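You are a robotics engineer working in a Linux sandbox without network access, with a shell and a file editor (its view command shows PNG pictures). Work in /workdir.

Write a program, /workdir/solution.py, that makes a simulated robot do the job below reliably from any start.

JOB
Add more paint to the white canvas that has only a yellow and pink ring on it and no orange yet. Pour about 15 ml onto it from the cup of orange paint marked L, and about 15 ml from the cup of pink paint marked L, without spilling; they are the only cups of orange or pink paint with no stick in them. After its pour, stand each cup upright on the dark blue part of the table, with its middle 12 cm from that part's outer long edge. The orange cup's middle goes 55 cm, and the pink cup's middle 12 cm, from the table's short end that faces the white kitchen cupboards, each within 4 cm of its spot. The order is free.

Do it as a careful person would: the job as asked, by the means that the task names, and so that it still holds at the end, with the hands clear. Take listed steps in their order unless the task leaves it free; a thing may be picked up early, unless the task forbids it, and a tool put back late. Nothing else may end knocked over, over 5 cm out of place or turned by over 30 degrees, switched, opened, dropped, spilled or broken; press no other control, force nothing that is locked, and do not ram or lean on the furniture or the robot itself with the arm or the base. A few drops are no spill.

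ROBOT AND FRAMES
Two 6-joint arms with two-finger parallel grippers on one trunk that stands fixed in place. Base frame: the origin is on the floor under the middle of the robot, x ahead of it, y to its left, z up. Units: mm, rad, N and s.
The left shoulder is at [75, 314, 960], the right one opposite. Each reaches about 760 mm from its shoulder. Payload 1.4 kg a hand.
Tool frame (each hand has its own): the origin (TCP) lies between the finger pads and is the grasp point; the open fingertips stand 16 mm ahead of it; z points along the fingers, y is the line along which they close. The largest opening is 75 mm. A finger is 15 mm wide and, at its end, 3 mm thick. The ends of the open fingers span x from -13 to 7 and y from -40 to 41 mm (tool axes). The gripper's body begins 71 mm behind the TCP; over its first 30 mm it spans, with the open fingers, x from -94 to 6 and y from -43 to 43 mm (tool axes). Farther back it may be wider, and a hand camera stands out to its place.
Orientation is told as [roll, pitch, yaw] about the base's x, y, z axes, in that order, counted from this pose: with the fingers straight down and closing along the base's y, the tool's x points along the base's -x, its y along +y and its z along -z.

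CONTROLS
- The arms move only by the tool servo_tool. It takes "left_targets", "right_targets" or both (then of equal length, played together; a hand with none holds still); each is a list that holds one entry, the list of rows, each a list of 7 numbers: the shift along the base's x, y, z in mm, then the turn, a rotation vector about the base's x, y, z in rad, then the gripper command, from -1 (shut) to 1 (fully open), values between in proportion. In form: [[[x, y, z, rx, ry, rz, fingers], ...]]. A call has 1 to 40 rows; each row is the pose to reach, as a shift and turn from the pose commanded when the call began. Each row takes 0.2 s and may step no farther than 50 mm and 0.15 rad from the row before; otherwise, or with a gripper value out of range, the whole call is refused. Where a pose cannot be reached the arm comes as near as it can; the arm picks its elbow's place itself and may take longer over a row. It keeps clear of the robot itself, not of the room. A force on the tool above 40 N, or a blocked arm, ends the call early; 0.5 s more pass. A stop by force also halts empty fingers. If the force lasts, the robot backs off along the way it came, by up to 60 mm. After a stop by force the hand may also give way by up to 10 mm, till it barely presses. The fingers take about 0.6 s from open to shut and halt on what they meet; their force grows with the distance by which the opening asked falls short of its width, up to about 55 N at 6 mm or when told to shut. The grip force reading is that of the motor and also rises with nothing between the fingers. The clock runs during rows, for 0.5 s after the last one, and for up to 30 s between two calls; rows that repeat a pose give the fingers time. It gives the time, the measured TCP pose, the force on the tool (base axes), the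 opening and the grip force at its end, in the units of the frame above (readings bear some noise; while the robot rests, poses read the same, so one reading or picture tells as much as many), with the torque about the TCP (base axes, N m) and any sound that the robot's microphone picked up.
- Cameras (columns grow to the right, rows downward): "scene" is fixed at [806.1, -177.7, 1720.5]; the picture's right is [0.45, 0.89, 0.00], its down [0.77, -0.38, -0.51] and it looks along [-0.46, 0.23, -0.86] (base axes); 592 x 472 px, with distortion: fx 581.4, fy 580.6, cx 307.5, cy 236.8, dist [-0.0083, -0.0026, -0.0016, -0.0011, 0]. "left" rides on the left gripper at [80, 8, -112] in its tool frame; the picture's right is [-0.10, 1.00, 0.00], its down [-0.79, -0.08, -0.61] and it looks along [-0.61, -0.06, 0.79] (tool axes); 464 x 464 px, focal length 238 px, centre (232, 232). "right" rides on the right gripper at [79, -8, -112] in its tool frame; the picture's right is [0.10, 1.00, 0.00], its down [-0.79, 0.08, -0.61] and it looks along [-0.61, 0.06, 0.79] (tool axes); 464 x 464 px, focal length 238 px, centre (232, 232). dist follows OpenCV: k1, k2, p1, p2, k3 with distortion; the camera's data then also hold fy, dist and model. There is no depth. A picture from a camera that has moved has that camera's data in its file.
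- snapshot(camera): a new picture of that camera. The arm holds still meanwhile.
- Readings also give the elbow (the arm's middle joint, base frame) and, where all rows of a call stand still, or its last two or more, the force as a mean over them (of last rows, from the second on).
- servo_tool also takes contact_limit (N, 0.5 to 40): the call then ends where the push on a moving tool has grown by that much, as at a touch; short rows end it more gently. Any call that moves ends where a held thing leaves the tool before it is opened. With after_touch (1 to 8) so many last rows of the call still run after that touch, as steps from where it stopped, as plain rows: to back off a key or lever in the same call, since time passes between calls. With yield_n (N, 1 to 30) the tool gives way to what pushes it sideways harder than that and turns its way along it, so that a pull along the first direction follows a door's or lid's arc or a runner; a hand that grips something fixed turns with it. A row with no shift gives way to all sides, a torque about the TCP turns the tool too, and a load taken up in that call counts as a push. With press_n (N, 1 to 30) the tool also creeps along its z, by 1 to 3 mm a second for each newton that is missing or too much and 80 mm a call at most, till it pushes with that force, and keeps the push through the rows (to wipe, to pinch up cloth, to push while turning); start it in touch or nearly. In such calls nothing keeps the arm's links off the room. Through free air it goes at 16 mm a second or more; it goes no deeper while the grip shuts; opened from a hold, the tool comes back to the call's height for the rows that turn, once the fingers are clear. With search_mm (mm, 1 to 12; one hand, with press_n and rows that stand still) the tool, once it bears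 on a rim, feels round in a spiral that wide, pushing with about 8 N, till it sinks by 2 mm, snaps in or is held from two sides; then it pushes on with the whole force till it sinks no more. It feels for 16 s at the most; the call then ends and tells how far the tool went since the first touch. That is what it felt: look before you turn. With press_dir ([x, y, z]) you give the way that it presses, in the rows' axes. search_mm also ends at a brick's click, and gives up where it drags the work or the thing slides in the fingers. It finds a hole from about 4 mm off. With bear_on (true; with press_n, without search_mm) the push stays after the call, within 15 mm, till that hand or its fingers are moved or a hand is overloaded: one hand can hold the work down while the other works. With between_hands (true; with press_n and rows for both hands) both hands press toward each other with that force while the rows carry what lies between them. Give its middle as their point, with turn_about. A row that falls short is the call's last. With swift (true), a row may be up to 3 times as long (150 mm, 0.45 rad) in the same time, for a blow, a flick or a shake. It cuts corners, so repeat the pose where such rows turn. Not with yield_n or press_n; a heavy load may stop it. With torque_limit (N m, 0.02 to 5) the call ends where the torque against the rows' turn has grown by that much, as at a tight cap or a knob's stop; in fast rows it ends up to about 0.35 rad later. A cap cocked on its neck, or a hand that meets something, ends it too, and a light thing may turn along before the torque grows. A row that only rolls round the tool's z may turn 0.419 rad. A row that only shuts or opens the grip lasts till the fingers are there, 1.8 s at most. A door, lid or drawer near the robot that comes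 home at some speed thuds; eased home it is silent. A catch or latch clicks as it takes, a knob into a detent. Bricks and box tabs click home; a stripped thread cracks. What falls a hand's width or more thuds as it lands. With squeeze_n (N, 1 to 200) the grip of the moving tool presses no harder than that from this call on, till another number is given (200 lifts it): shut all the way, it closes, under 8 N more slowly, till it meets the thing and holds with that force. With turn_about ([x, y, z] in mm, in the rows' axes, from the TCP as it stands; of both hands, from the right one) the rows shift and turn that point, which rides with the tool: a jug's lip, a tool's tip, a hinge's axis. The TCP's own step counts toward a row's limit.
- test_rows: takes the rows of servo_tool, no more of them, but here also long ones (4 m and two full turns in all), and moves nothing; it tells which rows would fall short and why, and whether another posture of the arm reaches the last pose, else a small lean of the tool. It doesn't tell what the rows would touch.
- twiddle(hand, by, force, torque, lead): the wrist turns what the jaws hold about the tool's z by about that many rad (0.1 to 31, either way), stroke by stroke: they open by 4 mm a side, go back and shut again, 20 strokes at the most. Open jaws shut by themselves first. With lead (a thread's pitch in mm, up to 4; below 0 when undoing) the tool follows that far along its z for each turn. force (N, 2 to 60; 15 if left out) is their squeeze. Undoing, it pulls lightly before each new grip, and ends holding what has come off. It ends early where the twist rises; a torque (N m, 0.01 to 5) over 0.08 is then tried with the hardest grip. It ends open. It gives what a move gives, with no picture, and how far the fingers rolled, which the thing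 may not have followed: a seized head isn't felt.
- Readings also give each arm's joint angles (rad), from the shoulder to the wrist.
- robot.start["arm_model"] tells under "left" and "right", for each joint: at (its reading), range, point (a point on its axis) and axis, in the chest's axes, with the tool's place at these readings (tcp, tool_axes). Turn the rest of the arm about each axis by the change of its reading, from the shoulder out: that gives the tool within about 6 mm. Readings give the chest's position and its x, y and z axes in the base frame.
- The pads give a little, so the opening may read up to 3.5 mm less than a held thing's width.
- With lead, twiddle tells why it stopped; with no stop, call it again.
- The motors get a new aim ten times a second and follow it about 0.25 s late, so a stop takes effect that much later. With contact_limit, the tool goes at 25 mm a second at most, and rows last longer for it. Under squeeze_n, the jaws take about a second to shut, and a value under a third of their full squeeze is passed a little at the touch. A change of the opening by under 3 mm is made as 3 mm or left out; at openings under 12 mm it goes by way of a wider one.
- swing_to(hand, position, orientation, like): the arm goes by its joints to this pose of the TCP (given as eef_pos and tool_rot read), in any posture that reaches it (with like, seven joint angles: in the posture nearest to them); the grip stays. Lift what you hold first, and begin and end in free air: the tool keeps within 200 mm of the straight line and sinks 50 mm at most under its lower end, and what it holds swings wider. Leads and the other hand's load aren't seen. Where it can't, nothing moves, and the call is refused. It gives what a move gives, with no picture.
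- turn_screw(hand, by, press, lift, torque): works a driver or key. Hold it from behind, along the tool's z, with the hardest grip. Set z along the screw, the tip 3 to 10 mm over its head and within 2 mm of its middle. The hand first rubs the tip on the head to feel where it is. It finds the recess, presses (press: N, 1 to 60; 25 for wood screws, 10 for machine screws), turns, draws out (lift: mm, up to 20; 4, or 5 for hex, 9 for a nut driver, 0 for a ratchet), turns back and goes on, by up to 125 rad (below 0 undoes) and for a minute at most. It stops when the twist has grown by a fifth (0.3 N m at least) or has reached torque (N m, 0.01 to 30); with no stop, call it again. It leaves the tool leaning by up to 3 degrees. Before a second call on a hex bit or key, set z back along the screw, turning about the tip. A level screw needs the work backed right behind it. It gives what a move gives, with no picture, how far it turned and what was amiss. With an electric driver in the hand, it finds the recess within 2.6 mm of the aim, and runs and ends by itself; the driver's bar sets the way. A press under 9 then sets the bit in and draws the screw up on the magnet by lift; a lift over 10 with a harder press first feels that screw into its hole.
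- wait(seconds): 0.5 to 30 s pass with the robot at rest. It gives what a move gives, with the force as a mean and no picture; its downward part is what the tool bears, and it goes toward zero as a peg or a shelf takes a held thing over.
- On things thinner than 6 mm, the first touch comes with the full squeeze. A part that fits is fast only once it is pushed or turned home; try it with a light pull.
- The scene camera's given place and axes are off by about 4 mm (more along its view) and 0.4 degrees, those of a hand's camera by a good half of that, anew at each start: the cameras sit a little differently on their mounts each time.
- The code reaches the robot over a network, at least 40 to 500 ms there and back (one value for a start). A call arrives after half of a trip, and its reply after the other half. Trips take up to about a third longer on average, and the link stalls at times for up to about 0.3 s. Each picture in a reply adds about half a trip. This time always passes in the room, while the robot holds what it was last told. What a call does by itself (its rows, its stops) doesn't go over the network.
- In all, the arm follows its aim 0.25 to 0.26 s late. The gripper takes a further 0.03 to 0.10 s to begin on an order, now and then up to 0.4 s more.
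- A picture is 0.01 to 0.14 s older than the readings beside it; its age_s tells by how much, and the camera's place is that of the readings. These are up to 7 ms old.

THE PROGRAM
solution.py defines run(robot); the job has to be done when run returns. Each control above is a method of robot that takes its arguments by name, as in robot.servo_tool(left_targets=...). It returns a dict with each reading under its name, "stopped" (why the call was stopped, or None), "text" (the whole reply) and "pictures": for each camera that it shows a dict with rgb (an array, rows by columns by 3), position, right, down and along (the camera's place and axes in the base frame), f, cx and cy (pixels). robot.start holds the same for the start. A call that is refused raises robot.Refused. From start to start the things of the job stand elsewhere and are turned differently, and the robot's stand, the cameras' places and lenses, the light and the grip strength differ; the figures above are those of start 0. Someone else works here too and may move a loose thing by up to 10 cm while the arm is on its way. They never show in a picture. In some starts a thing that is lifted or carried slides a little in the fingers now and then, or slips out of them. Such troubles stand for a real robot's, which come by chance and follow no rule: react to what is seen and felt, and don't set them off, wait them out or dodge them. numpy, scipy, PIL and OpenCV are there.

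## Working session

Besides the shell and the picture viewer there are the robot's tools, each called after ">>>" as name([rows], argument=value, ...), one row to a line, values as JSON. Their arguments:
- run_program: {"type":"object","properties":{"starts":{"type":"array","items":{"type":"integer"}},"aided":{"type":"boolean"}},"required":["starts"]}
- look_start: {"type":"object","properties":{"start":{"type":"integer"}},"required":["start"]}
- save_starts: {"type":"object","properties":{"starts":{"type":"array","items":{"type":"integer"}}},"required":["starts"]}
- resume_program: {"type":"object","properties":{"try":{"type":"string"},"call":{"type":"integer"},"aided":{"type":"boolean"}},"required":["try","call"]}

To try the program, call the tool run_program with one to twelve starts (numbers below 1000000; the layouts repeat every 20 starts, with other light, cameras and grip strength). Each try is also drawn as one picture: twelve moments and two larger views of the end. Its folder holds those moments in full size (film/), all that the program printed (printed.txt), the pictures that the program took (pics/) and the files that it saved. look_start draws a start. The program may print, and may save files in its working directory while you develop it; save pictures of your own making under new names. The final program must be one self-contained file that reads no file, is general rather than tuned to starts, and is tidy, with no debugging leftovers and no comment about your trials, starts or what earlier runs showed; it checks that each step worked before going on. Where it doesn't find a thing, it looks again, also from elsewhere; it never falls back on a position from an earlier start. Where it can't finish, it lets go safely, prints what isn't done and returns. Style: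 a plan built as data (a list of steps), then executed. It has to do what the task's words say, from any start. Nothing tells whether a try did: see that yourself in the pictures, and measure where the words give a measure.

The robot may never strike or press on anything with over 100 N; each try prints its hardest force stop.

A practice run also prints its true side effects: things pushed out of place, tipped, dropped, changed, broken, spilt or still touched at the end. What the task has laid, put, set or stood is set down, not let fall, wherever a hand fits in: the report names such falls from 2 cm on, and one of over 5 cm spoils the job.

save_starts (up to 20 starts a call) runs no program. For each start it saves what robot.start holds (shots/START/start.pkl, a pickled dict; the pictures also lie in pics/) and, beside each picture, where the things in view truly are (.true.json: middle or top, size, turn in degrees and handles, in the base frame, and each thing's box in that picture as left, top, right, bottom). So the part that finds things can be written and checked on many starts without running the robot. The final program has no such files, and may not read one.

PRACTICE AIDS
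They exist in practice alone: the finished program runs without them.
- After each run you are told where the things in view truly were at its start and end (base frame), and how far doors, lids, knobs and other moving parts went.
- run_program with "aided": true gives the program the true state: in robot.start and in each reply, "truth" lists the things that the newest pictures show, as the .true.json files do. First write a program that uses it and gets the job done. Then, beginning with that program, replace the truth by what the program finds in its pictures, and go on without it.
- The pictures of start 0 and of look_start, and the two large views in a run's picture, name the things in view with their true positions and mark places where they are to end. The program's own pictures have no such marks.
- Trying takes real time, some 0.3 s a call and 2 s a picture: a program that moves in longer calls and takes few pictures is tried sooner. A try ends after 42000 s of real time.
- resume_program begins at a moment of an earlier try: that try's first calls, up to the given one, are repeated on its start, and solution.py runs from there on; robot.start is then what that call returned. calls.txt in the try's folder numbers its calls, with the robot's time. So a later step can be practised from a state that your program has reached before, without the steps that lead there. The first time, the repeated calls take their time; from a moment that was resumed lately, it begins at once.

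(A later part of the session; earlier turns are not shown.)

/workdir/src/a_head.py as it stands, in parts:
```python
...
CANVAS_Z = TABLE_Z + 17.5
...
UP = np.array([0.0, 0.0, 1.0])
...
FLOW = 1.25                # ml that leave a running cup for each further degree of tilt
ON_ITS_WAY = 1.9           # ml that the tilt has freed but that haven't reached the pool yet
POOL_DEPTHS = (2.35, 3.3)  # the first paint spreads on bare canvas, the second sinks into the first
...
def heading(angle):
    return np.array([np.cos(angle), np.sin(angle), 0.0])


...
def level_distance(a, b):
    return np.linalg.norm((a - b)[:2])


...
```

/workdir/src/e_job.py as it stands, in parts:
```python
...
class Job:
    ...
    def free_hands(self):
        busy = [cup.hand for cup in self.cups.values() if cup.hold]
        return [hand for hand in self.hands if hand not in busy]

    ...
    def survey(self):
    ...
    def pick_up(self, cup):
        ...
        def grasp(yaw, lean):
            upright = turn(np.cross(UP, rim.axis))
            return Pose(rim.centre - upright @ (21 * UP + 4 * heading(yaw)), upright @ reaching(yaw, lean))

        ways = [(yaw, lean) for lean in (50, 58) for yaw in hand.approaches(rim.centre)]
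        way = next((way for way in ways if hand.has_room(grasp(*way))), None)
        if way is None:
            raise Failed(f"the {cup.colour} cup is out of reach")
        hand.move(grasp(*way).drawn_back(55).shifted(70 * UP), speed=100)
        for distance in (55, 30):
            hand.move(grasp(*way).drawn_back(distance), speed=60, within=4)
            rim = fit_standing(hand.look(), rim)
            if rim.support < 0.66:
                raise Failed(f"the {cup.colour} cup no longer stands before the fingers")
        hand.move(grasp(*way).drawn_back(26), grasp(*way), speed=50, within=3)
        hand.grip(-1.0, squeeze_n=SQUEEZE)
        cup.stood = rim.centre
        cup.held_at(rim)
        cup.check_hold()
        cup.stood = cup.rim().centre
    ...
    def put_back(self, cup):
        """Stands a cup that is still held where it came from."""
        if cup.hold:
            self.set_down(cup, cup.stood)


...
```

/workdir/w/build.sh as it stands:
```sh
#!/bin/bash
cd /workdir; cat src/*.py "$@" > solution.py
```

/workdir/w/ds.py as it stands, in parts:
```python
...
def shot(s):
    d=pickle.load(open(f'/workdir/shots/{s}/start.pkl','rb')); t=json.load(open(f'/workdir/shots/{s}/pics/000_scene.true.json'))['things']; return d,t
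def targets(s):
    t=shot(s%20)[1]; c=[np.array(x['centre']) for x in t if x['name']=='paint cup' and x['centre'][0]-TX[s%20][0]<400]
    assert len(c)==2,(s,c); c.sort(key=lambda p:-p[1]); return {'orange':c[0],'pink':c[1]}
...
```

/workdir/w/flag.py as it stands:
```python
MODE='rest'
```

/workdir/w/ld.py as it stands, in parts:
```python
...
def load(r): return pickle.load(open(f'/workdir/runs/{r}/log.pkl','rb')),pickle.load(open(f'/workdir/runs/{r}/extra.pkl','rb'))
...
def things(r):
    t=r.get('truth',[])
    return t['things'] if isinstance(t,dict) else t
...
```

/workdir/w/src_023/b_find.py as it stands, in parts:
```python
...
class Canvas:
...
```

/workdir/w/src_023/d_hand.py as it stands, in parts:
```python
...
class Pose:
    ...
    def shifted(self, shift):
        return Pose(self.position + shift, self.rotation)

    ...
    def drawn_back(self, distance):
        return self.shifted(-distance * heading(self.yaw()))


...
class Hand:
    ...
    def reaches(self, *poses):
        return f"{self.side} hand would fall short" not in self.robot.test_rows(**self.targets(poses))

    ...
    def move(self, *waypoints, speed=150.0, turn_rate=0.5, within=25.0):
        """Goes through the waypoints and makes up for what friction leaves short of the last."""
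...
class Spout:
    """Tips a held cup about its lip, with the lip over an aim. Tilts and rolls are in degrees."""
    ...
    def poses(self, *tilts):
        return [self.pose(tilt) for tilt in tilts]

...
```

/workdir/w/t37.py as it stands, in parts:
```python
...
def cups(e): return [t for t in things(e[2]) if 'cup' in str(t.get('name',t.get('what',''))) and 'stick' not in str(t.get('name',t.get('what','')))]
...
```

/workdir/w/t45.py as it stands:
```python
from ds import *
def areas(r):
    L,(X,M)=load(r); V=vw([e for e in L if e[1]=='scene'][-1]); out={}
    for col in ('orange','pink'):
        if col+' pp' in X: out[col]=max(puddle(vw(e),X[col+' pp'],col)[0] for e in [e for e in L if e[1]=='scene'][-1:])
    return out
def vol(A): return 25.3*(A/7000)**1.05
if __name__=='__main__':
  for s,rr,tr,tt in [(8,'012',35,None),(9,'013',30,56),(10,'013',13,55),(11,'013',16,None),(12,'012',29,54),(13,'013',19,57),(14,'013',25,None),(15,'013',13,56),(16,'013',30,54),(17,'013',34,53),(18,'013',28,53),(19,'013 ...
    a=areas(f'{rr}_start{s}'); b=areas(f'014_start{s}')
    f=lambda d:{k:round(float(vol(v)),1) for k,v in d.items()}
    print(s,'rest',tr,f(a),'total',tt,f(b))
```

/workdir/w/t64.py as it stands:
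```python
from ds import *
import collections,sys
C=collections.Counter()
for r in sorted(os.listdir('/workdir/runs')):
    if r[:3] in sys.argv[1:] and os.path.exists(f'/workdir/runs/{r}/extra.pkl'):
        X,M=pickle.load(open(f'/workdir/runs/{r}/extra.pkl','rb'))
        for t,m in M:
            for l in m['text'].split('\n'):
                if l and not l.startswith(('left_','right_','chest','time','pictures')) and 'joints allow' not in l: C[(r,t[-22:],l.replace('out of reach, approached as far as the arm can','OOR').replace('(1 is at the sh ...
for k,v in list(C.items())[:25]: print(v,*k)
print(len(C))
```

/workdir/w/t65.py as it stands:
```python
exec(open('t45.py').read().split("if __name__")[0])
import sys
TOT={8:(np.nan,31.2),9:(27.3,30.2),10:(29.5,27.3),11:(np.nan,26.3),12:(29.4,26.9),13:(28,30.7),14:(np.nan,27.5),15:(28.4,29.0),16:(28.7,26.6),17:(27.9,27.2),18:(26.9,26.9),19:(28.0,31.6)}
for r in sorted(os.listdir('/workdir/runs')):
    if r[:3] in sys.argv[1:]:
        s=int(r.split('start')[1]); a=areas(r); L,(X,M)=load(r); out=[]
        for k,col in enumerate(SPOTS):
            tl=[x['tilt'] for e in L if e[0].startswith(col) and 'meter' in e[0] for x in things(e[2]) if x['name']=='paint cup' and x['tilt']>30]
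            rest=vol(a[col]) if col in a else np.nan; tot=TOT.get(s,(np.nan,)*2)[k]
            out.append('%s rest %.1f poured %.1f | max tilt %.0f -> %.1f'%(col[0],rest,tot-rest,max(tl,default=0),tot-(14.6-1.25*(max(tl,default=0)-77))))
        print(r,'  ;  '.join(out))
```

>>> run_program(starts=[13,10,12,11,0,1,2,3], aided=true)

```text
start 13: the program ran to its end; ended at 482 s after 218 calls; force stops 0; side effects: spilled 24 ml or g; something was spilt; picture: runs/024_start13/film.png
truly, at the start (base frame, mm): paint cup middle [421.0, 277.0, 835.0], turned -70.0 degrees; ring patterned canvas middle [382.0, -9.0, 808.0], turned -5.0 degrees; paint cup middle [529.0, -243.0, 835.0], turned -163.0 degrees; paint cup middle [672.0, -278.0, 837.0], turned -90.0 degrees; pink-tipped cup-a stirring stick middle [686.0, -275.0, 854.0], turned -168.0 degrees; paint cup middle [678.0, -213.0, 837.0], turned -90.0 degrees; yellow-tipped cup-a stirring stick middle [685.0, -198.0, 856.0], turned -114.0 degrees; paint cup middle [670.0, -127.0, 837.0], turned -90.0 degrees; orange-tipped cup-a stirring stick middle [675.0, -111.0, 856.0], turned -108.0 degrees; paint cup middle [678.0, 441.0, 837.0], turned -90.0 degrees; paper cup middle [794.0, -301.0, 831.0], turned -90.0 degrees; paint cup middle [681.0, 339.0, 837.0], turned -90.0 degrees; paper cup middle [782.0, -128.0, 831.0], turned -80.0 degrees; orange-tipped cup-g stirring stick middle [684.0, 323.0, 856.0], turned 99.0 degrees; paper cup middle [775.0, -63.0, 831.0], turned -90.0 degrees
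truly, at the end (base frame, mm): paint cup middle [358.0, 228.0, 835.0], turned -108.0 degrees; ring patterned canvas middle [382.0, -9.0, 808.0], turned -5.0 degrees; paint cup middle [359.0, -211.0, 835.0], turned -124.0 degrees
Poured about 15 ml of orange paint.
0(+2.3) 32 44 51 57 62 66 70 73 74 75 to 78.9 trim [8.  5.8]
Poured about 15 ml of pink paint.
0(+0.1) 19 28 34 40 44 49 53 55 58(-1.0) 60 61 63 to 78.3 trim [14.3 -0. ]
The orange cup stands 7 mm from its spot.
The pink cup stands 4 mm from its spot.
The job is done.

start 10: the program ran to its end; ended at 528 s after 219 calls; force stops 0; side effects: spilled 26 ml or g; something was spilt; picture: runs/024_start10/film.png
truly, at the start (base frame, mm): paint cup middle [506.0, 348.0, 835.0], turned 92.0 degrees; ring patterned canvas middle [414.0, 27.0, 808.0], turned -73.0 degrees; paint cup middle [639.0, -110.0, 837.0], turned 168.0 degrees; paint cup middle [722.0, -228.0, 837.0], turned -90.0 degrees; pink-tipped cup-a stirring stick middle [736.0, -225.0, 854.0], turned -168.0 degrees; paint cup middle [728.0, -163.0, 837.0], turned -90.0 degrees; yellow-tipped cup-a stirring stick middle [735.0, -148.0, 856.0], turned -114.0 degrees; paint cup middle [720.0, -77.0, 837.0], turned -90.0 degrees; orange-tipped cup-a stirring stick middle [725.0, -61.0, 856.0], turned -108.0 degrees
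truly, at the end (base frame, mm): paint cup middle [403.0, 281.0, 835.0], turned 75.0 degrees; ring patterned canvas middle [414.0, 27.0, 808.0], turned -73.0 degrees; paint cup middle [412.0, -147.0, 835.0], turned 174.0 degrees
Poured about 15 ml of orange paint.
25 39 48(+0.4) 54(-0.2) 59 59 64 68 71 74 to 75.4 trim [ -7.9 -10.9]
Poured about 15 ml of pink paint.
21 30 35(-3.9) 38 43 47 50 52 54(-2.7) 55(-2.4) 56 to 77.9 trim [ 0.9 -9.5]
The orange cup stands 3 mm from its spot.
The pink cup stands 11 mm from its spot.
The job is done.

start 12: the program ran to its end; ended at 484 s after 225 calls; force stops 0; side effects: spilled 23 ml or g; something was spilt; picture: runs/024_start12/film.png
truly, at the start (base frame, mm): paint cup middle [412.0, 365.0, 835.0], turned 36.0 degrees; ring patterned canvas middle [367.0, 46.0, 808.0], turned 156.0 degrees; pouring table top [696.0, 334.0, 800.0], turned -90.0 degrees; paint cup middle [508.0, -218.0, 835.0], turned 177.0 degrees; paint cup middle [672.0, -228.0, 837.0], turned -90.0 degrees; paint cup middle [678.0, -163.0, 837.0], turned -90.0 degrees; yellow-tipped cup-a stirring stick middle [685.0, -148.0, 856.0], turned -114.0 degrees; paint cup middle [670.0, -77.0, 837.0], turned -90.0 degrees; orange-tipped cup-a stirring stick middle [675.0, -61.0, 856.0], turned -108.0 degrees; paint cup middle [678.0, 491.0, 837.0], turned -90.0 degrees; paint cup middle [706.0, 558.0, 837.0], turned -90.0 degrees; paint cup middle [681.0, 389.0, 837.0], turned -90.0 degrees; paper cup middle [782.0, -78.0, 831.0], turned -80.0 degrees
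truly, at the end (base frame, mm): paint cup middle [368.0, 262.0, 835.0], turned -10.0 degrees; ring patterned canvas middle [367.0, 46.0, 808.0], turned 156.0 degrees; pouring table top [696.0, 334.0, 800.0], turned -90.0 degrees; paint cup middle [352.0, -160.0, 835.0], turned -131.0 degrees
Poured about 15 ml of orange paint.
18 34 44 51 57 62 67 71 74 78(-0.7) 80 to 75.6 trim [ 3.9 -6.8]
Poured about 15 ml of pink paint.
0(+0.3) 17 26 30(-1.2) 37 42 46(-0.1) 49(-0.1) 52 55 56(-2.3) 56 57 to 81.0 trim [-12.    5.4]
The orange cup stands 10 mm from its spot.
The pink cup stands 5 mm from its spot.
The job is done.

start 11: the program ran to its end; ended at 481 s after 227 calls; force stops 0; side effects: spilled 20 ml or g; something was spilt; picture: runs/024_start11/film.png
truly, at the start (base frame, mm): paint cup middle [637.0, 165.0, 837.0], turned -178.0 degrees; ring patterned canvas middle [407.0, 73.0, 808.0], turned -72.0 degrees; pouring table top [746.0, 334.0, 800.0], turned -90.0 degrees; paint cup middle [576.0, -180.0, 835.0], turned -145.0 degrees; pink-tipped cup-g stirring stick middle [708.0, 239.0, 854.0], turned -12.0 degrees; paint cup middle [721.0, 303.0, 837.0], turned -90.0 degrees; paint cup middle [723.0, 236.0, 837.0], turned -90.0 degrees; paint cup middle [722.0, -228.0, 837.0], turned -90.0 degrees; orange-tipped cup-g stirring stick middle [734.0, 373.0, 856.0], turned 99.0 degrees; paint cup middle [731.0, 389.0, 837.0], turned -90.0 degrees; paint cup middle [728.0, -163.0, 837.0], turned -90.0 degrees; yellow-tipped cup-a stirring stick middle [735.0, -148.0, 856.0], turned -114.0 degrees; paint cup middle [728.0, 491.0, 837.0], turned -90.0 degrees; pink-tipped cup-p stirring stick middle [740.0, 478.0, 856.0], turned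 132.0 degrees; paint cup middle [732.0, 100.0, 837.0], turned -90.0 degrees; yellow-tipped cup-l stirring stick middle [744.0, 108.0, 854.0], turned -147.0 degrees
truly, at the end (base frame, mm): paint cup middle [416.0, 272.0, 835.0], turned -168.0 degrees; ring patterned canvas middle [407.0, 73.0, 808.0], turned -72.0 degrees; pouring table top [746.0, 334.0, 800.0], turned -90.0 degrees; paint cup middle [412.0, -162.0, 835.0], turned -135.0 degrees
Poured about 15 ml of orange paint.
30 41 49 54(-1.1) 60 66 71 78 79 81 to 81.0 trim [9.3 1.5]
Poured about 15 ml of pink paint.
28(-0.5) 37 44 50 55 58 60 62 64 65 to 80.6 trim [ 4.5 -7.8]
The orange cup stands 9 mm from its spot.
The pink cup stands 7 mm from its spot.
The job is done.

start 0: the program ran to its end; ended at 468 s after 215 calls; force stops 0; side effects: spilled 20 ml or g; something was spilt; picture: runs/024_start0/film.png
truly, at the start (base frame, mm): paint cup middle [477.0, 344.0, 835.0], turned -130.0 degrees; ring patterned canvas middle [435.0, 79.0, 809.0], turned -71.0 degrees; paint cup middle [500.0, -218.0, 835.0], turned 141.0 degrees; paint cup middle [722.0, -228.0, 837.0], turned -90.0 degrees; paint cup middle [728.0, -163.0, 837.0], turned -90.0 degrees; paint cup middle [720.0, -77.0, 837.0], turned -90.0 degrees; orange-tipped cup-a stirring stick middle [725.0, -61.0, 856.0], turned -108.0 degrees
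truly, at the end (base frame, mm): paint cup middle [403.0, 265.0, 835.0], turned -133.0 degrees; ring patterned canvas middle [435.0, 79.0, 809.0], turned -71.0 degrees; paint cup middle [410.0, -155.0, 835.0], turned 150.0 degrees
Poured about 15 ml of orange paint.
0(+1.0) 0(-1.4) 33 47 55 61 66 71(-0.6) 75 80 81(-2.1) 83 to 79.2 trim [ 5.5 -3.8]
Poured about 15 ml of pink paint.
0(-0.1) 26 35(-2.4) 46 54 59 62 64 66 68 68 to 78.9 trim [1.9 4. ]
The orange cup stands 1 mm from its spot.
The pink cup stands 8 mm from its spot.
The job is done.

start 1: the program ran to its end; ended at 498 s after 220 calls; force stops 0; side effects: spilled 22 ml or g; something was spilt; picture: runs/024_start1/film.png
truly, at the start (base frame, mm): paint cup middle [506.0, 137.0, 835.0], turned 155.0 degrees; ring patterned canvas middle [454.0, -39.0, 809.0], turned 91.0 degrees; paint cup middle [492.0, -241.0, 835.0], turned -146.0 degrees; paint cup middle [728.0, -263.0, 837.0], turned -90.0 degrees; yellow-tipped cup-a stirring stick middle [735.0, -248.0, 856.0], turned -114.0 degrees; paint cup middle [721.0, 203.0, 837.0], turned -90.0 degrees; paint cup middle [720.0, -177.0, 837.0], turned -90.0 degrees; orange-tipped cup-a stirring stick middle [725.0, -161.0, 856.0], turned -108.0 degrees; paint cup middle [723.0, 136.0, 837.0], turned -90.0 degrees; paint cup middle [756.0, 458.0, 837.0], turned -90.0 degrees; paint cup middle [747.0, 530.0, 837.0], turned -90.0 degrees; orange-tipped cup-p stirring stick middle [760.0, 537.0, 854.0], turned -150.0 degrees
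truly, at the end (base frame, mm): paint cup middle [411.0, 174.0, 835.0], turned 159.0 degrees; ring patterned canvas middle [454.0, -39.0, 809.0], turned 91.0 degrees; paint cup middle [408.0, -262.0, 835.0], turned -149.0 degrees
Poured about 15 ml of orange paint.
20 37 48 54 59 64 70(-4.0) 72 75 78 to 81.0 trim [9.6 4.4]
Poured about 15 ml of pink paint.
0(-1.6) 18 29 36 42 48 53 58 59 61 64 65 to 77.7 trim [ 3.3 -6.4]
The orange cup stands 5 mm from its spot.
The pink cup stands 3 mm from its spot.
The job is done.

start 2: the program ran to its end; ended at 538 s after 219 calls; force stops 0; side effects: spilled 25 ml or g; something was spilt; picture: runs/024_start2/film.png
truly, at the start (base frame, mm): paint cup middle [579.0, 236.0, 835.0], turned -9.0 degrees; ring patterned canvas middle [471.0, 40.0, 808.0], turned -101.0 degrees; pouring table top [796.0, 284.0, 800.0], turned -90.0 degrees; paint cup middle [580.0, -195.0, 835.0], turned 34.0 degrees; pink-tipped cup-g stirring stick middle [758.0, 189.0, 854.0], turned -12.0 degrees; paint cup middle [771.0, 253.0, 837.0], turned -90.0 degrees; orange-tipped cup-g stirring stick middle [784.0, 323.0, 856.0], turned 99.0 degrees; paint cup middle [781.0, 339.0, 837.0], turned -90.0 degrees; paint cup middle [773.0, 186.0, 837.0], turned -90.0 degrees; paint cup middle [778.0, 441.0, 837.0], turned -90.0 degrees; paint cup middle [770.0, -127.0, 837.0], turned -90.0 degrees; pink-tipped cup-p stirring stick middle [790.0, 428.0, 856.0], turned 132.0 degrees; orange-tipped cup-a stirring stick middle [775.0, -111.0, 856.0], turned -108.0 degrees; yellow-tipped cup-p stirring stick middle [794.0, 499.0, 854.0], turned 36.0 degrees
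truly, at the end (base frame, mm): paint cup middle [451.0, 221.0, 835.0], turned -12.0 degrees; ring patterned canvas middle [471.0, 40.0, 808.0], turned -101.0 degrees; pouring table top [796.0, 284.0, 800.0], turned -90.0 degrees; paint cup middle [460.0, -204.0, 835.0], turned 38.0 degrees
Poured about 15 ml of orange paint.
22 39 48 53 58 64 66(-0.2) 68(+0.0) 70(-0.2) 72 75 to 79.2 trim [-5.6 -3.3]
Poured about 15 ml of pink paint.
25 34 42 45 47 50 53 54(-0.7) 56 58 to 77.0 trim [2.4 8.1]
The orange cup stands 5 mm from its spot.
The pink cup stands 6 mm from its spot.
The job is done.

start 3: the program ran to its end; ended at 503 s after 205 calls; force stops 0; side effects: spilled 23 ml or g; something was spilt; picture: runs/024_start3/film.png
truly, at the start (base frame, mm): paint cup middle [531.0, 330.0, 835.0], turned -165.0 degrees; ring patterned canvas middle [454.0, -49.0, 808.0], turned 97.0 degrees; paint cup middle [588.0, -278.0, 835.0], turned 177.0 degrees; paint cup middle [772.0, -278.0, 837.0], turned -90.0 degrees; pink-tipped cup-a stirring stick middle [786.0, -275.0, 854.0], turned -168.0 degrees; paint cup middle [778.0, -213.0, 837.0], turned -90.0 degrees; yellow-tipped cup-a stirring stick middle [785.0, -198.0, 856.0], turned -114.0 degrees; paint cup middle [770.0, -127.0, 837.0], turned -90.0 degrees; orange-tipped cup-a stirring stick middle [775.0, -111.0, 856.0], turned -108.0 degrees
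truly, at the end (base frame, mm): paint cup middle [460.0, 215.0, 835.0], turned 169.0 degrees; ring patterned canvas middle [454.0, -49.0, 808.0], turned 97.0 degrees; paint cup middle [453.0, -217.0, 835.0], turned -167.0 degrees
Poured about 15 ml of orange paint.
0(+0.2) 0(+0.1) 33(-0.0) 50 59 63 64(-2.6) 69 72 74 76 to 80.0 trim [ 3.9 -0.9]
Poured about 15 ml of pink paint.
0(-3.2) 33 46 52 56 58 60 62(+0.3) 63 to 75.2 trim [-9.3  6.9]
The orange cup stands 5 mm from its spot.
The pink cup stands 6 mm from its spot.
The job is done.
```

```bash
cd /workdir/w && python t65.py 024; python t64.py 024 | head -30
```

```text
024_start0 o rest 11.9 poured nan | max tilt 78 -> nan  ;  p rest 9.8 poured nan | max tilt 80 -> nan
024_start1 o rest 11.3 poured nan | max tilt 79 -> nan  ;  p rest 12.0 poured nan | max tilt 78 -> nan
024_start10 o rest 8.5 poured 21.0 | max tilt 77 -> 14.9  ;  p rest 13.4 poured 13.9 | max tilt 78 -> 14.0
024_start11 o rest 9.7 poured nan | max tilt 80 -> nan  ;  p rest 11.2 poured 15.1 | max tilt 79 -> 14.2
024_start12 o rest 14.2 poured 15.2 | max tilt 76 -> 13.5  ;  p rest 10.0 poured 16.9 | max tilt 80 -> 16.0
024_start13 o rest 12.5 poured 15.5 | max tilt 77 -> 13.4  ;  p rest 12.1 poured 18.6 | max tilt 78 -> 17.4
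024_start2 o rest 10.9 poured nan | max tilt 79 -> nan  ;  p rest 14.6 poured nan | max tilt 76 -> nan
024_start3 o rest 9.6 poured nan | max tilt 79 -> nan  ;  p rest 14.7 poured nan | max tilt 77 -> nan
1 024_start0 orange stand/set_down stopped in row 11 (left hand): the force on the tool changed by as much as was asked; the commanded pose now lies on the row's lin
1 024_start0 pink stand/set_down stopped in row 13 (right hand): the force on the tool changed by as much as was asked; the commanded pose now lies on the row's li
1 024_start1 orange pour/pour right hand OOR: row 1 (row 1: joint 4 at its end ; short by 8.0 mm and 0.0 rad)
1 024_start1 orange stand/set_down stopped in row 14 (left hand): the force on the tool changed by as much as was asked; the commanded pose now lies on the row's lin
1 024_start1 pink stand/set_down stopped in row 13 (right hand): the force on the tool changed by as much as was asked; the commanded pose now lies on the row's li
1 024_start10 orange stand/set_down stopped in row 13 (left hand): the force on the tool changed by as much as was asked; the commanded pose now lies on the row's lin
1 024_start11 orange stand/set_down stopped in row 13 (left hand): the force on the tool changed by as much as was asked; the commanded pose now lies on the row's lin
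1 024_start11 pink stand/set_down stopped in row 3 (right hand): the force on the tool changed by as much as was asked; the commanded pose now lies on the row's lin
1 024_start12 orange stand/set_down stopped in row 5 (left hand): the force on the tool changed by as much as was asked; the commanded pose now lies on the row's line
1 024_start12 pink stand/set_down stopped in row 8 (right hand): the force on the tool changed by as much as was asked; the commanded pose now lies on the row's lin
1 024_start13 orange stand/set_down stopped in row 8 (left hand): the force on the tool changed by as much as was asked; the commanded pose now lies on the row's line
1 024_start13 pink stand/set_down stopped in row 10 (right hand): the force on the tool changed by as much as was asked; the commanded pose now lies on the row's li
1 024_start2 orange pour/pour right hand OOR: row 1 (row 1: joint 4 at its end ; short by 8.0 mm and 0.0 rad)
1 024_start2 orange stand/set_down stopped in row 11 (left hand): the force on the tool changed by as much as was asked; the commanded pose now lies on the row's lin
1 024_start2 pink stand/set_down stopped in row 13 (right hand): the force on the tool changed by as much as was asked; the commanded pose now lies on the row's li
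1 024_start3 orange stand/set_down stopped in row 9 (left hand): the force on the tool changed by as much as was asked; the commanded pose now lies on the row's line
16
```

```bash
cd /workdir/w && cat t66.py; python t66.py 023 024; cat t45.py | head -30
```

```text
from ds import *
import sys
def frames(r,col):
    L,(X,M)=load(r); es=[e for e in L if e[0].startswith(col) and 'meter' in e[0]]
    side=es[0][1]; return L,X,M,[e for e in es if e[1]==side],[e for e in es if e[1]!=side],side
def crop(e,g,half=70):
    u=g[0][100,120].astype(int); im=cv2.copyMakeBorder(img(e),100,100,100,100,0); return im[100+u[1]-half+22:100+u[1]+half+22,100+u[0]-half:100+u[0]+half][::-1,::-1].copy()
def series(r,col):
    L,X,M,own,hel,side=frames(r,col); T=X[col+' steps']; out=[]
    for t,e in zip(T,own):
        tl=[x['tilt'] for x in things(e[2]) if x['name']=='paint cup' and x['tilt']>30]; out.append((t[0],tl[0] if tl else np.nan,t[3],t[1]))
    J=np.array([m[side+'_joint angles'] for t,m in M if t.startswith(col) and 'meter' in t])
    return np.array(out),J
if __name__=='__main__':
    for r in sorted(os.listdir('/workdir/runs')):
        if r[:3] in sys.argv[1:]:
            for col in SPOTS:
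                S,J=series(r,col); k=max(np.argmax(S[:,2]>14)-1,0)
                print(r[9:],col[0],'plan %.0f-%.1f'%(S[k,0],S[-1,0]),' '.join('%.0f:%.0f'%(t,w) for _,t,w,_ in S[k:]),'| j4 %.2f j5 %.2f'%(np.abs(J[:,4]).max(),J[:,5].min()))
from ds import *
def areas(r):
    L,(X,M)=load(r); V=vw([e for e in L if e[1]=='scene'][-1]); out={}
    for col in ('orange','pink'):
        if col+' pp' in X: out[col]=max(puddle(vw(e),X[col+' pp'],col)[0] for e in [e for e in L if e[1]=='scene'][-1:])
    return out
def vol(A): return 25.3*(A/7000)**1.05
if __name__=='__main__':
  for s,rr,tr,tt in [(8,'012',35,None),(9,'013',30,56),(10,'013',13,55),(11,'013',16,None),(12,'012',29,54),(13,'013',19,57),(14,'013',25,None),(15,'013',13,56),(16,'013',30,54),(17,'013',34,53),(18,'013',28,53),(19,'013',36,58)]:
    a=areas(f'{rr}_start{s}'); b=areas(f'014_start{s}')
    f=lambda d:{k:round(float(vol(v)),1) for k,v in d.items()}
    print(s,'rest',tr,f(a),'total',tt,f(b))Traceback (most recent call last):
  File "/workdir/w/t66.py", line 18, in <module>
    S,J=series(r,col); k=max(np.argmax(S[:,2]>14)-1,0)
        ~~~~~~^^^^^^^
  File "/workdir/w/t66.py", line 9, in series
    L,X,M,own,hel,side=frames(r,col); T=X[col+' steps']; out=[]
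                       ~~~~~~^^^^^^^
  File "/workdir/w/t66.py", line 5, in frames
    side=es[0][1]; return L,X,M,[e for e in es if e[1]==side],[e for e in es if e[1]!=side],side
         ~~^^^
IndexError: list index out of range
```

```bash
cd /workdir/w && sed -i "s/            for col in SPOTS:/            for col in [c for c in SPOTS if c+' steps' in load(r)[1][0]]:/" t66.py && python t66.py 022 023 024; python t65.py 022 023; for r in ../runs/02[23]_*; do echo -n "$r "; tail -5 $r/printed.txt | tr '\n' ' ' | cut -c1-10; done >/dev/null
```

```text
10 o plan 66-76.6 66:0 68:19 69:36 70:49 71:55 72:62 73:64 74:67 75:69 76:72 76:74 | j4 0.76 j5 0.62
10 p plan 67-78.9 67:0 69:24 70:32 71:38 72:44 73:48 74:50 75:52 76:54 74:55 78:56 79:57 79:59 | j4 0.86 j5 0.92
12 o plan 64-75.5 65:0 67:19 68:33 69:42 70:50 71:56 72:62 73:67 74:70 75:74 76:77 76:80 | j4 0.45 j5 1.00
12 p plan 70-82.7 68:0 70:24 71:32 72:36 73:41 75:45 76:49 76:52 78:54 79:57 80:58 81:59 82:60 | j4 0.84 j5 0.89
15 o plan 70-80.6 66:0 68:28 70:42 70:50 71:56 72:62 73:66 74:70 75:74 76:77 77:81 | j4 0.46 j5 0.92
15 p plan 68-80.7 66:0 68:27 69:36 70:47 72:52 73:58 74:62 75:65 76:66 76:67 77:68 | j4 0.81 j5 0.92
19 o plan 70-80.3 67:0 69:35 70:48 70:54 72:59 72:64 74:68 75:71 76:75 77:77 | j4 0.49 j5 0.93
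19 p plan 66-77.9 65:0 67:18 68:30 68:37 70:43 71:49 72:54 73:59 74:62 75:66 76:68 77:70 | j4 0.96 j5 1.01
13 p plan 66-76.2 66:0 68:24 69:42 70:54 71:55 72:55 73:55 74:55 75:55 76:55 | j4 0.77 j5 1.06
14 o plan 70-80.2 66:0 69:23 70:40 70:48 72:51 73:55 74:58 75:61 76:63 77:65 77:67 | j4 0.52 j5 0.92
14 p plan 69-78.3 68:0 70:26 71:37 72:44 72:50 74:54 74:56 75:59 76:60 77:62 | j4 0.79 j5 1.03
16 o plan 66-75.8 66:0 68:24 69:41 70:51 71:58 72:63 73:67 74:69 75:72 76:74 | j4 0.61 j5 1.01
16 p plan 68-78.0 68:0 69:24 71:35 71:42 73:47 74:52 75:57 76:60 77:64 78:66 | j4 0.91 j5 1.01
17 o plan 66-74.8 68:0 70:36 71:51 72:64 73:67 73:70 75:72 76:74 76:77 | j4 0.68 j5 1.04
17 p plan 64-75.9 66:0 68:15 69:22 70:30 71:36 72:42 73:47 74:50 75:52 76:54 77:55 | j4 0.81 j5 1.09
18 o plan 68-78.1 67:0 69:24 70:40 71:50 71:59 73:64 74:68 75:70 75:73 77:75 | j4 0.63 j5 0.98
18 p plan 67-78.2 66:0 69:20 69:30 70:36 71:42 72:48 73:52 74:56 75:60 76:62 78:64 | j4 1.02 j5 1.01
19 o plan 68-79.4 64:0 67:14 67:27 68:39 69:47 71:53 71:58 72:62 74:68 74:71 75:74 76:77 | j4 0.49 j5 0.93
19 p plan 66-76.7 65:0 67:18 68:30 69:40 69:44 71:48 72:52 73:57 74:62 75:66 75:68 | j4 0.95 j5 1.04
8 o plan 68-78.0 66:0 69:30 70:42 71:50 72:55 72:61 74:65 75:69 75:73 77:76 | j4 0.52 j5 0.95
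8 p plan 66-76.2 66:0 68:28 69:38 70:46 71:52 72:56 73:59 74:60 75:62 76:63 | j4 0.81 j5 1.06
9 o plan 66-75.9 67:0 69:24 70:42 71:51 72:57 73:63 74:67 75:70 76:72 77:74 | j4 0.53 j5 1.02
9 p plan 64-74.3 65:0 67:22 68:34 69:40 70:46 71:51 72:55 73:60 74:63 75:66 76:68 | j4 0.90 j5 1.09
0 o plan 69-79.2 66:0 70:33 71:47 72:55 73:61 74:66 75:71 76:75 77:80 76:81 78:83 | j4 0.50 j5 0.82
0 p plan 68-78.9 67:0 70:26 70:35 74:46 74:54 76:59 77:62 77:64 79:66 79:68 80:68 | j4 1.03 j5 0.93
1 o plan 70-81.0 67:0 69:20 70:37 71:48 72:54 73:59 74:64 72:70 76:72 78:75 79:78 | j4 0.68 j5 0.76
1 p plan 66-77.7 65:0 69:18 70:29 70:36 72:42 72:48 74:53 75:58 76:59 77:61 78:64 78:65 | j4 0.87 j5 0.87
10 o plan 64-75.4 66:0 68:25 69:39 70:48 71:54 72:59 73:59 74:64 75:68 76:71 77:74 | j4 0.54 j5 0.98
10 p plan 66-77.9 66:0 68:21 69:30 66:35 71:38 72:43 73:47 73:50 75:52 73:54 74:55 78:56 | j4 0.87 j5 0.79
11 o plan 70-81.0 68:0 70:30 71:41 72:49 73:54 75:60 76:66 77:71 78:78 79:79 80:81 | j4 0.48 j5 0.88
11 p plan 70-80.6 68:0 70:28 72:37 73:44 74:50 74:55 76:58 76:60 77:62 78:64 79:65 | j4 0.92 j5 0.97
12 o plan 64-75.6 65:0 67:18 68:34 69:44 70:51 71:57 72:62 73:67 74:71 75:74 75:78 76:80 | j4 0.45 j5 0.98
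12 p plan 68-81.0 66:0 68:17 69:26 70:30 72:37 73:42 74:46 75:49 76:52 77:55 76:56 79:56 80:57 | j4 0.84 j5 0.91
13 o plan 68-78.9 67:0 69:32 70:44 71:51 72:57 73:62 74:66 75:70 75:73 76:74 77:75 | j4 0.50 j5 0.98
13 p plan 66-78.3 65:0 67:19 68:28 69:34 70:40 71:44 72:49 73:53 74:55 75:58 77:60 78:61 78:63 | j4 0.78 j5 1.00
2 o plan 68-79.2 67:0 69:22 70:39 71:48 72:53 73:58 74:64 75:66 76:68 78:70 78:72 79:75 | j4 0.59 j5 0.96
2 p plan 66-77.0 65:0 67:25 68:34 69:42 70:45 71:47 72:50 73:53 74:54 76:56 76:58 | j4 1.05 j5 1.02
3 o plan 70-80.0 68:0 70:33 72:50 71:59 72:63 73:64 77:69 78:72 79:74 79:76 | j4 0.66 j5 0.85
3 p plan 66-75.2 64:0 70:33 71:46 72:52 73:56 74:58 75:60 76:62 77:63 | j4 0.85 j5 1.03
022_start10 o rest 7.3 poured 22.2 | max tilt 76 -> 13.7  ;  p rest 10.7 poured 16.6 | max tilt 79 -> 15.2
022_start12 o rest 14.7 poured 14.7 | max tilt 76 -> 13.5  ;  p rest 8.0 poured 18.9 | max tilt 82 -> 18.5
022_start15 o rest 12.0 poured 16.4 | max tilt 77 -> 13.8  ;  p rest 14.0 poured 15.0 | max tilt 77 -> 14.4
022_start19 o rest nan poured nan | max tilt 77 -> 13.4  ;  p rest 15.4 poured 16.2 | max tilt 77 -> 17.0
023_start13 o rest nan poured nan | max tilt 0 -> -82.8  ;  p rest 15.4 poured 15.3 | max tilt 76 -> 14.8
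023_start14 o rest 12.3 poured nan | max tilt 77 -> nan  ;  p rest 14.0 poured 13.5 | max tilt 77 -> 12.9
023_start16 o rest 15.1 poured 13.6 | max tilt 76 -> 12.8  ;  p rest 13.2 poured 13.4 | max tilt 78 -> 13.3
023_start17 o rest 13.9 poured 14.0 | max tilt 76 -> 12.0  ;  p rest 14.6 poured 12.6 | max tilt 77 -> 12.6
023_start18 o rest 14.3 poured 12.6 | max tilt 77 -> 12.3  ;  p rest 13.0 poured 13.9 | max tilt 78 -> 13.5
023_start19 o rest 14.1 poured 13.9 | max tilt 76 -> 12.2  ;  p rest 17.1 poured 14.5 | max tilt 75 -> 14.5
023_start8 o rest 14.0 poured nan | max tilt 77 -> nan  ;  p rest 15.7 poured 15.5 | max tilt 76 -> 15.3
023_start9 o rest 13.5 poured 13.8 | max tilt 77 -> 12.7  ;  p rest 15.7 poured 14.5 | max tilt 76 -> 14.3
```

```bash
cd /workdir/w && sed -i 's/ON_ITS_WAY = 1.9 /ON_ITS_WAY = 2.1 /' ../src/a_head.py && cat > t70.py <<'E'
from ds import *
n=0
for r in sorted(os.listdir('/workdir/runs')):
    if r<'012' or not os.path.exists(f'/workdir/runs/{r}/log.pkl'): continue
    s=int(r.split('start')[1]); L,_=load(r); T=targets(s); t0=shot(s%20)[1]; n+=1
    cv=[np.array(x['centre']) for x in t0 if x['name'].startswith('ring')][0]; out=set()
    for e in L:
        th=things(e[2])
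        for x in th:
            if x['name'].startswith('ring') and level_distance(np.array(x['centre']),cv)>3: out.add(('canvas',round(level_distance(np.array(x['centre']),cv))))
        if e[0].endswith('pick_up') and e[0].split()[0] in T and 'stand' not in e[0]:
            d=min([level_distance(np.array(x['centre']),T[e[0].split()[0]]) for x in th if x['name']=='paint cup'],default=999)
            if d>3: out.add((e[0],round(d)))
    if out: print(r,out)
print(n)
E
python t70.py
```

```text
014_start14 {('orange pick_up', 26)}
58
```

```bash
cd /workdir && python - <<'E'
def sub(f,a,b):
    s=open(f).read(); assert s.count(a)==1,(f,a,s.count(a)); open(f,'w').write(s.replace(a,b))
sub('src/e_job.py','''        hand.move(grasp(*way).drawn_back(55).shifted(70 * UP), speed=100)
        for distance in (55, 30):
            hand.move(grasp(*way).drawn_back(distance), speed=60, within=4)
''','''        for back, up in ((55, 70), (55, 0), (30, 0)):
            hand.move(grasp(*way).drawn_back(back).shifted(up * UP), speed=60, within=4)
''')
E
cat > w/lab6.py <<'E'


# ======== lab: emulated troubles
_inspect,_pour2,_locate,_fs,_spot=Job.inspect,Job.pour,Job.locate,fit_standing,Job.free_spot
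DONE=set(); SUP=[]
def once(k):
    if k in DONE: return False
    DONE.add(k); return True
def way(job,k): return heading(np.random.default_rng(int(abs(job.robot.start['left_eef_pos'][0])*10)+k).uniform(0,6.28))
def inspect(job,cup,place,rounds=3):
    if rounds==3 and once('i'+cup.colour): o=95*way(job,len(cup.colour)); print('cup belief off',o[:2]); place=place+o
    return _inspect(job,cup,place,rounds)
def locate(job,cup):
    rim,sc=_locate(job,cup)
    if cup.colour=='pink' and once('l'): o=60*way(job,1); print('rim off',o[:2]); rim=replace(rim,centre=rim.centre+o)
    return rim,sc
def pour2(job,cup):
    if cup.colour=='orange' and once('p'): o=90*way(job,2); print('canvas off',o[:2]); job.canvas=Canvas(job.canvas.centre+o,job.canvas.yaw+0.3)
    print('supports',np.array(SUP)*100); SUP.clear()
    _pour2(job,cup)
def fit_standing(v,r):
    r=_fs(v,r); SUP.append(r.support); return r
def free_spot(job,cup):
    return _spot(job,cup)+([0,-45,0] if cup.colour=='pink' and once('s') else 0)
Job.inspect,Job.locate,Job.pour,Job.free_spot=inspect,locate,pour2,free_spot
E
echo "MODE='clean'" > w/flag.py; w/build.sh w/lab5.py w/lab6.py w/flag.py && python -c "import solution"
```

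```text
(no output)
```

>>> run_program(starts=[44,45,46,47], aided=true)

```text
start 44: the program ran to its end; ended at 437 s after 244 calls; force stops 0; side effects: none; picture: runs/025_start44/film.png
truly, at the start (base frame, mm): paint cup middle [492.0, 294.0, 835.0], turned 82.0 degrees; ring patterned canvas middle [383.0, -11.0, 809.0], turned 74.0 degrees; paint cup middle [467.0, -193.0, 835.0], turned 8.0 degrees; paint cup middle [672.0, -278.0, 837.0], turned -90.0 degrees; pink-tipped cup-a stirring stick middle [686.0, -275.0, 854.0], turned -168.0 degrees; paint cup middle [678.0, -213.0, 837.0], turned -90.0 degrees; yellow-tipped cup-a stirring stick middle [685.0, -198.0, 856.0], turned -114.0 degrees; paint cup middle [670.0, -127.0, 837.0], turned -90.0 degrees; orange-tipped cup-a stirring stick middle [675.0, -111.0, 856.0], turned -108.0 degrees; plastic tumbler middle [681.0, 660.0, 838.0], turned -90.0 degrees; paper cup middle [794.0, -301.0, 831.0], turned -90.0 degrees; paint cup middle [681.0, 339.0, 837.0], turned -90.0 degrees; orange-tipped cup-g stirring stick middle [684.0, 323.0, 856.0], turned 99.0 degrees; paper cup middle [782.0, -128.0, 831.0], turned -80.0 degrees; paper cup middle [775.0, -63.0, 831.0], turned -90.0 degrees
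truly, at the end (base frame, mm): paint cup middle [357.0, 229.0, 835.0], turned 35.0 degrees; ring patterned canvas middle [383.0, -11.0, 809.0], turned 74.0 degrees; paint cup middle [363.0, -209.0, 835.0], turned 44.0 degrees
cup belief off [-3.9 94.9]
canvas off [-17.8  88.2]
supports [94.7 87.9 87.3]
Poured about 15 ml of orange paint.
0(-0.1) 0(-0.8) 0(-2.4) 34 44(+0.7) 50 -1(-2.9) -1(-1.0) to 79.1 trim [8.3 1.2]
cup belief off [ 31.1 -89.7]
rim off [-57.3 -17.8]
Trying to pick up the pink cup: the pink cup no longer stands before the fingers
supports [44.9 89.2 93.2 92.4]
Poured about 15 ml of pink paint.
0(-2.7) 20 32 46 50 -1(-0.4) to 78.0 trim [14.   2.1]
The orange cup stands 4 mm from its spot.
The pink cup stands 5 mm from its spot.
The job is done.

start 45: the program ran to its end; ended at 452 s after 251 calls; force stops 0; side effects: none; picture: runs/025_start45/film.png
truly, at the start (base frame, mm): paint cup middle [523.0, 281.0, 835.0], turned -2.0 degrees; ring patterned canvas middle [443.0, -27.0, 808.0], turned 97.0 degrees; paint cup middle [587.0, -257.0, 835.0], turned -65.0 degrees; paint cup middle [772.0, -278.0, 837.0], turned -90.0 degrees; pink-tipped cup-a stirring stick middle [786.0, -275.0, 854.0], turned -168.0 degrees; paint cup middle [778.0, -213.0, 837.0], turned -90.0 degrees; yellow-tipped cup-a stirring stick middle [785.0, -198.0, 856.0], turned -114.0 degrees; paint cup middle [770.0, -127.0, 837.0], turned -90.0 degrees; orange-tipped cup-a stirring stick middle [775.0, -111.0, 856.0], turned -108.0 degrees
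truly, at the end (base frame, mm): paint cup middle [460.0, 229.0, 835.0], turned -10.0 degrees; ring patterned canvas middle [443.0, -27.0, 808.0], turned 97.0 degrees; paint cup middle [457.0, -213.0, 835.0], turned -58.0 degrees
cup belief off [ 89.  -33.2]
canvas off [87.6 20.6]
supports [85.4 85.4 86.1]
Poured about 15 ml of orange paint.
20 39 50 58 to 78.6 trim [-9.5 -0.3]
cup belief off [13.4 94. ]
rim off [ -6.9 -59.6]
Trying to pick up the pink cup: the pink cup no longer stands before the fingers
supports [42.5 86.2 81.8 82.4]
Poured about 15 ml of pink paint.
22 31(-0.6) 40 47 to 79.0 trim [-3.3 -8.6]
The orange cup stands 8 mm from its spot.
The pink cup stands 3 mm from its spot.
The job is done.

start 46: the program ran to its end; ended at 347 s after 209 calls; force stops 0; side effects: none; picture: runs/025_start46/film.png
truly, at the start (base frame, mm): paint cup middle [519.0, 295.0, 835.0], turned -126.0 degrees; ring patterned canvas middle [456.0, -3.0, 810.0], turned 37.0 degrees; pouring table top [746.0, 284.0, 800.0], turned -90.0 degrees; paint cup middle [547.0, -277.0, 835.0], turned 6.0 degrees; paint cup middle [722.0, -278.0, 837.0], turned -90.0 degrees; pink-tipped cup-a stirring stick middle [736.0, -275.0, 854.0], turned -168.0 degrees; paint cup middle [728.0, -213.0, 837.0], turned -90.0 degrees; yellow-tipped cup-a stirring stick middle [735.0, -198.0, 856.0], turned -114.0 degrees; paint cup middle [720.0, -127.0, 837.0], turned -90.0 degrees; orange-tipped cup-a stirring stick middle [725.0, -111.0, 856.0], turned -108.0 degrees
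truly, at the end (base frame, mm): paint cup middle [409.0, 214.0, 835.0], turned -140.0 degrees; ring patterned canvas middle [456.0, -3.0, 810.0], turned 37.0 degrees; paint cup middle [409.0, -216.0, 835.0], turned 16.0 degrees
cup belief off [ 5.6 94.8]
canvas off [ 85.2 -29. ]
supports [89.  87.5 90.5]
Trying to pour the orange paint: the canvas is out of reach
supports []
Trying to pour the orange paint: the canvas is out of reach
supports []
Trying to pour the orange paint: the canvas is out of reach
supports []
Trying to pour the orange paint: the canvas is out of reach
supports []
Trying to pour the orange paint: the canvas is out of reach
cup belief off [-88.  -35.8]
rim off [50.  33.2]
Trying to pick up the pink cup: the pink cup no longer stands before the fingers
supports [42.7 91.5 89.4 87.5]
Poured about 15 ml of pink paint.
0(-0.5) 0(-0.4) 24 45(-0.1) 50 to 76.6 trim [ 6.2 -5.6]
The orange cup stands 9 mm from its spot.
The pink cup stands 7 mm from its spot.
Not done: pour the orange paint.

start 47: the program ran to its end; ended at 564 s after 307 calls; force stops 0; side effects: none; picture: runs/025_start47/film.png
truly, at the start (base frame, mm): paint cup middle [480.0, 308.0, 835.0], turned -68.0 degrees; ring patterned canvas middle [363.0, 86.0, 808.0], turned 89.0 degrees; pouring table top [696.0, 334.0, 800.0], turned -90.0 degrees; paint cup middle [429.0, -218.0, 835.0], turned -122.0 degrees; paint cup middle [672.0, -228.0, 837.0], turned -90.0 degrees; paint cup middle [678.0, -163.0, 837.0], turned -90.0 degrees; paint cup middle [670.0, -77.0, 837.0], turned -90.0 degrees; orange-tipped cup-a stirring stick middle [675.0, -61.0, 856.0], turned -108.0 degrees; plastic tumbler middle [681.0, 710.0, 838.0], turned -90.0 degrees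; paint cup middle [681.0, 389.0, 837.0], turned -90.0 degrees; orange-tipped cup-g stirring stick middle [684.0, 373.0, 856.0], turned 99.0 degrees
truly, at the end (base frame, mm): paint cup middle [358.0, 267.0, 835.0], turned -108.0 degrees; ring patterned canvas middle [363.0, 86.0, 808.0], turned 89.0 degrees; pouring table top [696.0, 334.0, 800.0], turned -90.0 degrees; paint cup middle [362.0, -163.0, 835.0], turned -75.0 degrees
cup belief off [-90.   30.4]
Trying to pick up the orange cup: no orange cup without a stick stands where one was seen
canvas off [-36.8  82.2]
supports [86.7 81.4 81.9]
Poured about 15 ml of orange paint.
0(-0.2) 16 34 44 54 to 77.5 trim [ 1.  -4.2]
cup belief off [57.9 75.3]
Trying to pick up the pink cup: no pink cup without a stick stands where one was seen
rim off [40.3 44.4]
Trying to pick up the pink cup: the pink cup no longer stands before the fingers
supports [33.6 89.7 88.2 91.3]
Poured about 15 ml of pink paint.
0(+0.2) 24 32 38 45 to 77.3 trim [3.  3.1]
The orange cup stands 3 mm from its spot.
The pink cup stands 8 mm from its spot.
The job is done.
```

```bash
cd /workdir && cat > w/lab7.py <<'E'


# ======== lab: reach map
def run(robot):
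    job=Job(robot); job.survey(); cup=job.cups['orange']; job.pick_up(cup); h=cup.hand; H=job.free_hands()[0]
    for sw in (52,67,82,97,112,127,142):
        line=''
        for r in range(380,701,20):
            aim=h.pivot+r*heading(-0.75)+CANVAS_Z*UP; sp=Spout(cup,aim,np.radians(sw))
            ok=[h.reaches(*sp.poses(*t)) for t in ((0,),(0,25,50),(0,25,50,70,86))]
            line+=' %d'%sum(ok)
        print(sw,line)
    job.put_back(cup)
E
w/build.sh w/lab7.py && python -c "import solution"
```

```text
(no output)
```

>>> run_program(starts=[46], aided=true)

```text
start 46: the program ran to its end; ended at 151 s after 393 calls; force stops 0; side effects: none; picture: runs/026_start46/film.png
truly, at the start (base frame, mm): paint cup middle [519.0, 295.0, 835.0], turned -126.0 degrees; ring patterned canvas middle [456.0, -3.0, 810.0], turned 37.0 degrees; pouring table top [746.0, 284.0, 800.0], turned -90.0 degrees; paint cup middle [547.0, -277.0, 835.0], turned 6.0 degrees; paint cup middle [722.0, -278.0, 837.0], turned -90.0 degrees; pink-tipped cup-a stirring stick middle [736.0, -275.0, 854.0], turned -168.0 degrees; paint cup middle [728.0, -213.0, 837.0], turned -90.0 degrees; yellow-tipped cup-a stirring stick middle [735.0, -198.0, 856.0], turned -114.0 degrees; paint cup middle [720.0, -127.0, 837.0], turned -90.0 degrees; orange-tipped cup-a stirring stick middle [725.0, -111.0, 856.0], turned -108.0 degrees
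truly, at the end (base frame, mm): paint cup middle [520.0, 285.0, 835.0], turned -128.0 degrees; ring patterned canvas middle [456.0, -3.0, 810.0], turned 37.0 degrees; paint cup middle [547.0, -277.0, 835.0], turned 6.0 degrees
52  3 3 3 2 2 2 2 2 2 1 1 1 1 1 1 1 1
67  3 3 3 3 3 3 3 2 2 2 1 1 1 1 1 1 1
82  3 3 3 3 3 3 3 3 3 3 1 1 1 1 1 1 1
97  3 3 3 3 3 3 3 3 3 3 3 1 1 1 1 1 1
112  3 3 3 3 3 3 3 3 3 3 3 1 1 1 1 1 1
127  3 3 3 3 3 3 3 3 3 3 1 1 1 1 1 1 1
142  1 1 1 1 1 1 1 1 1 1 1 1 1 1 1 1 1
```

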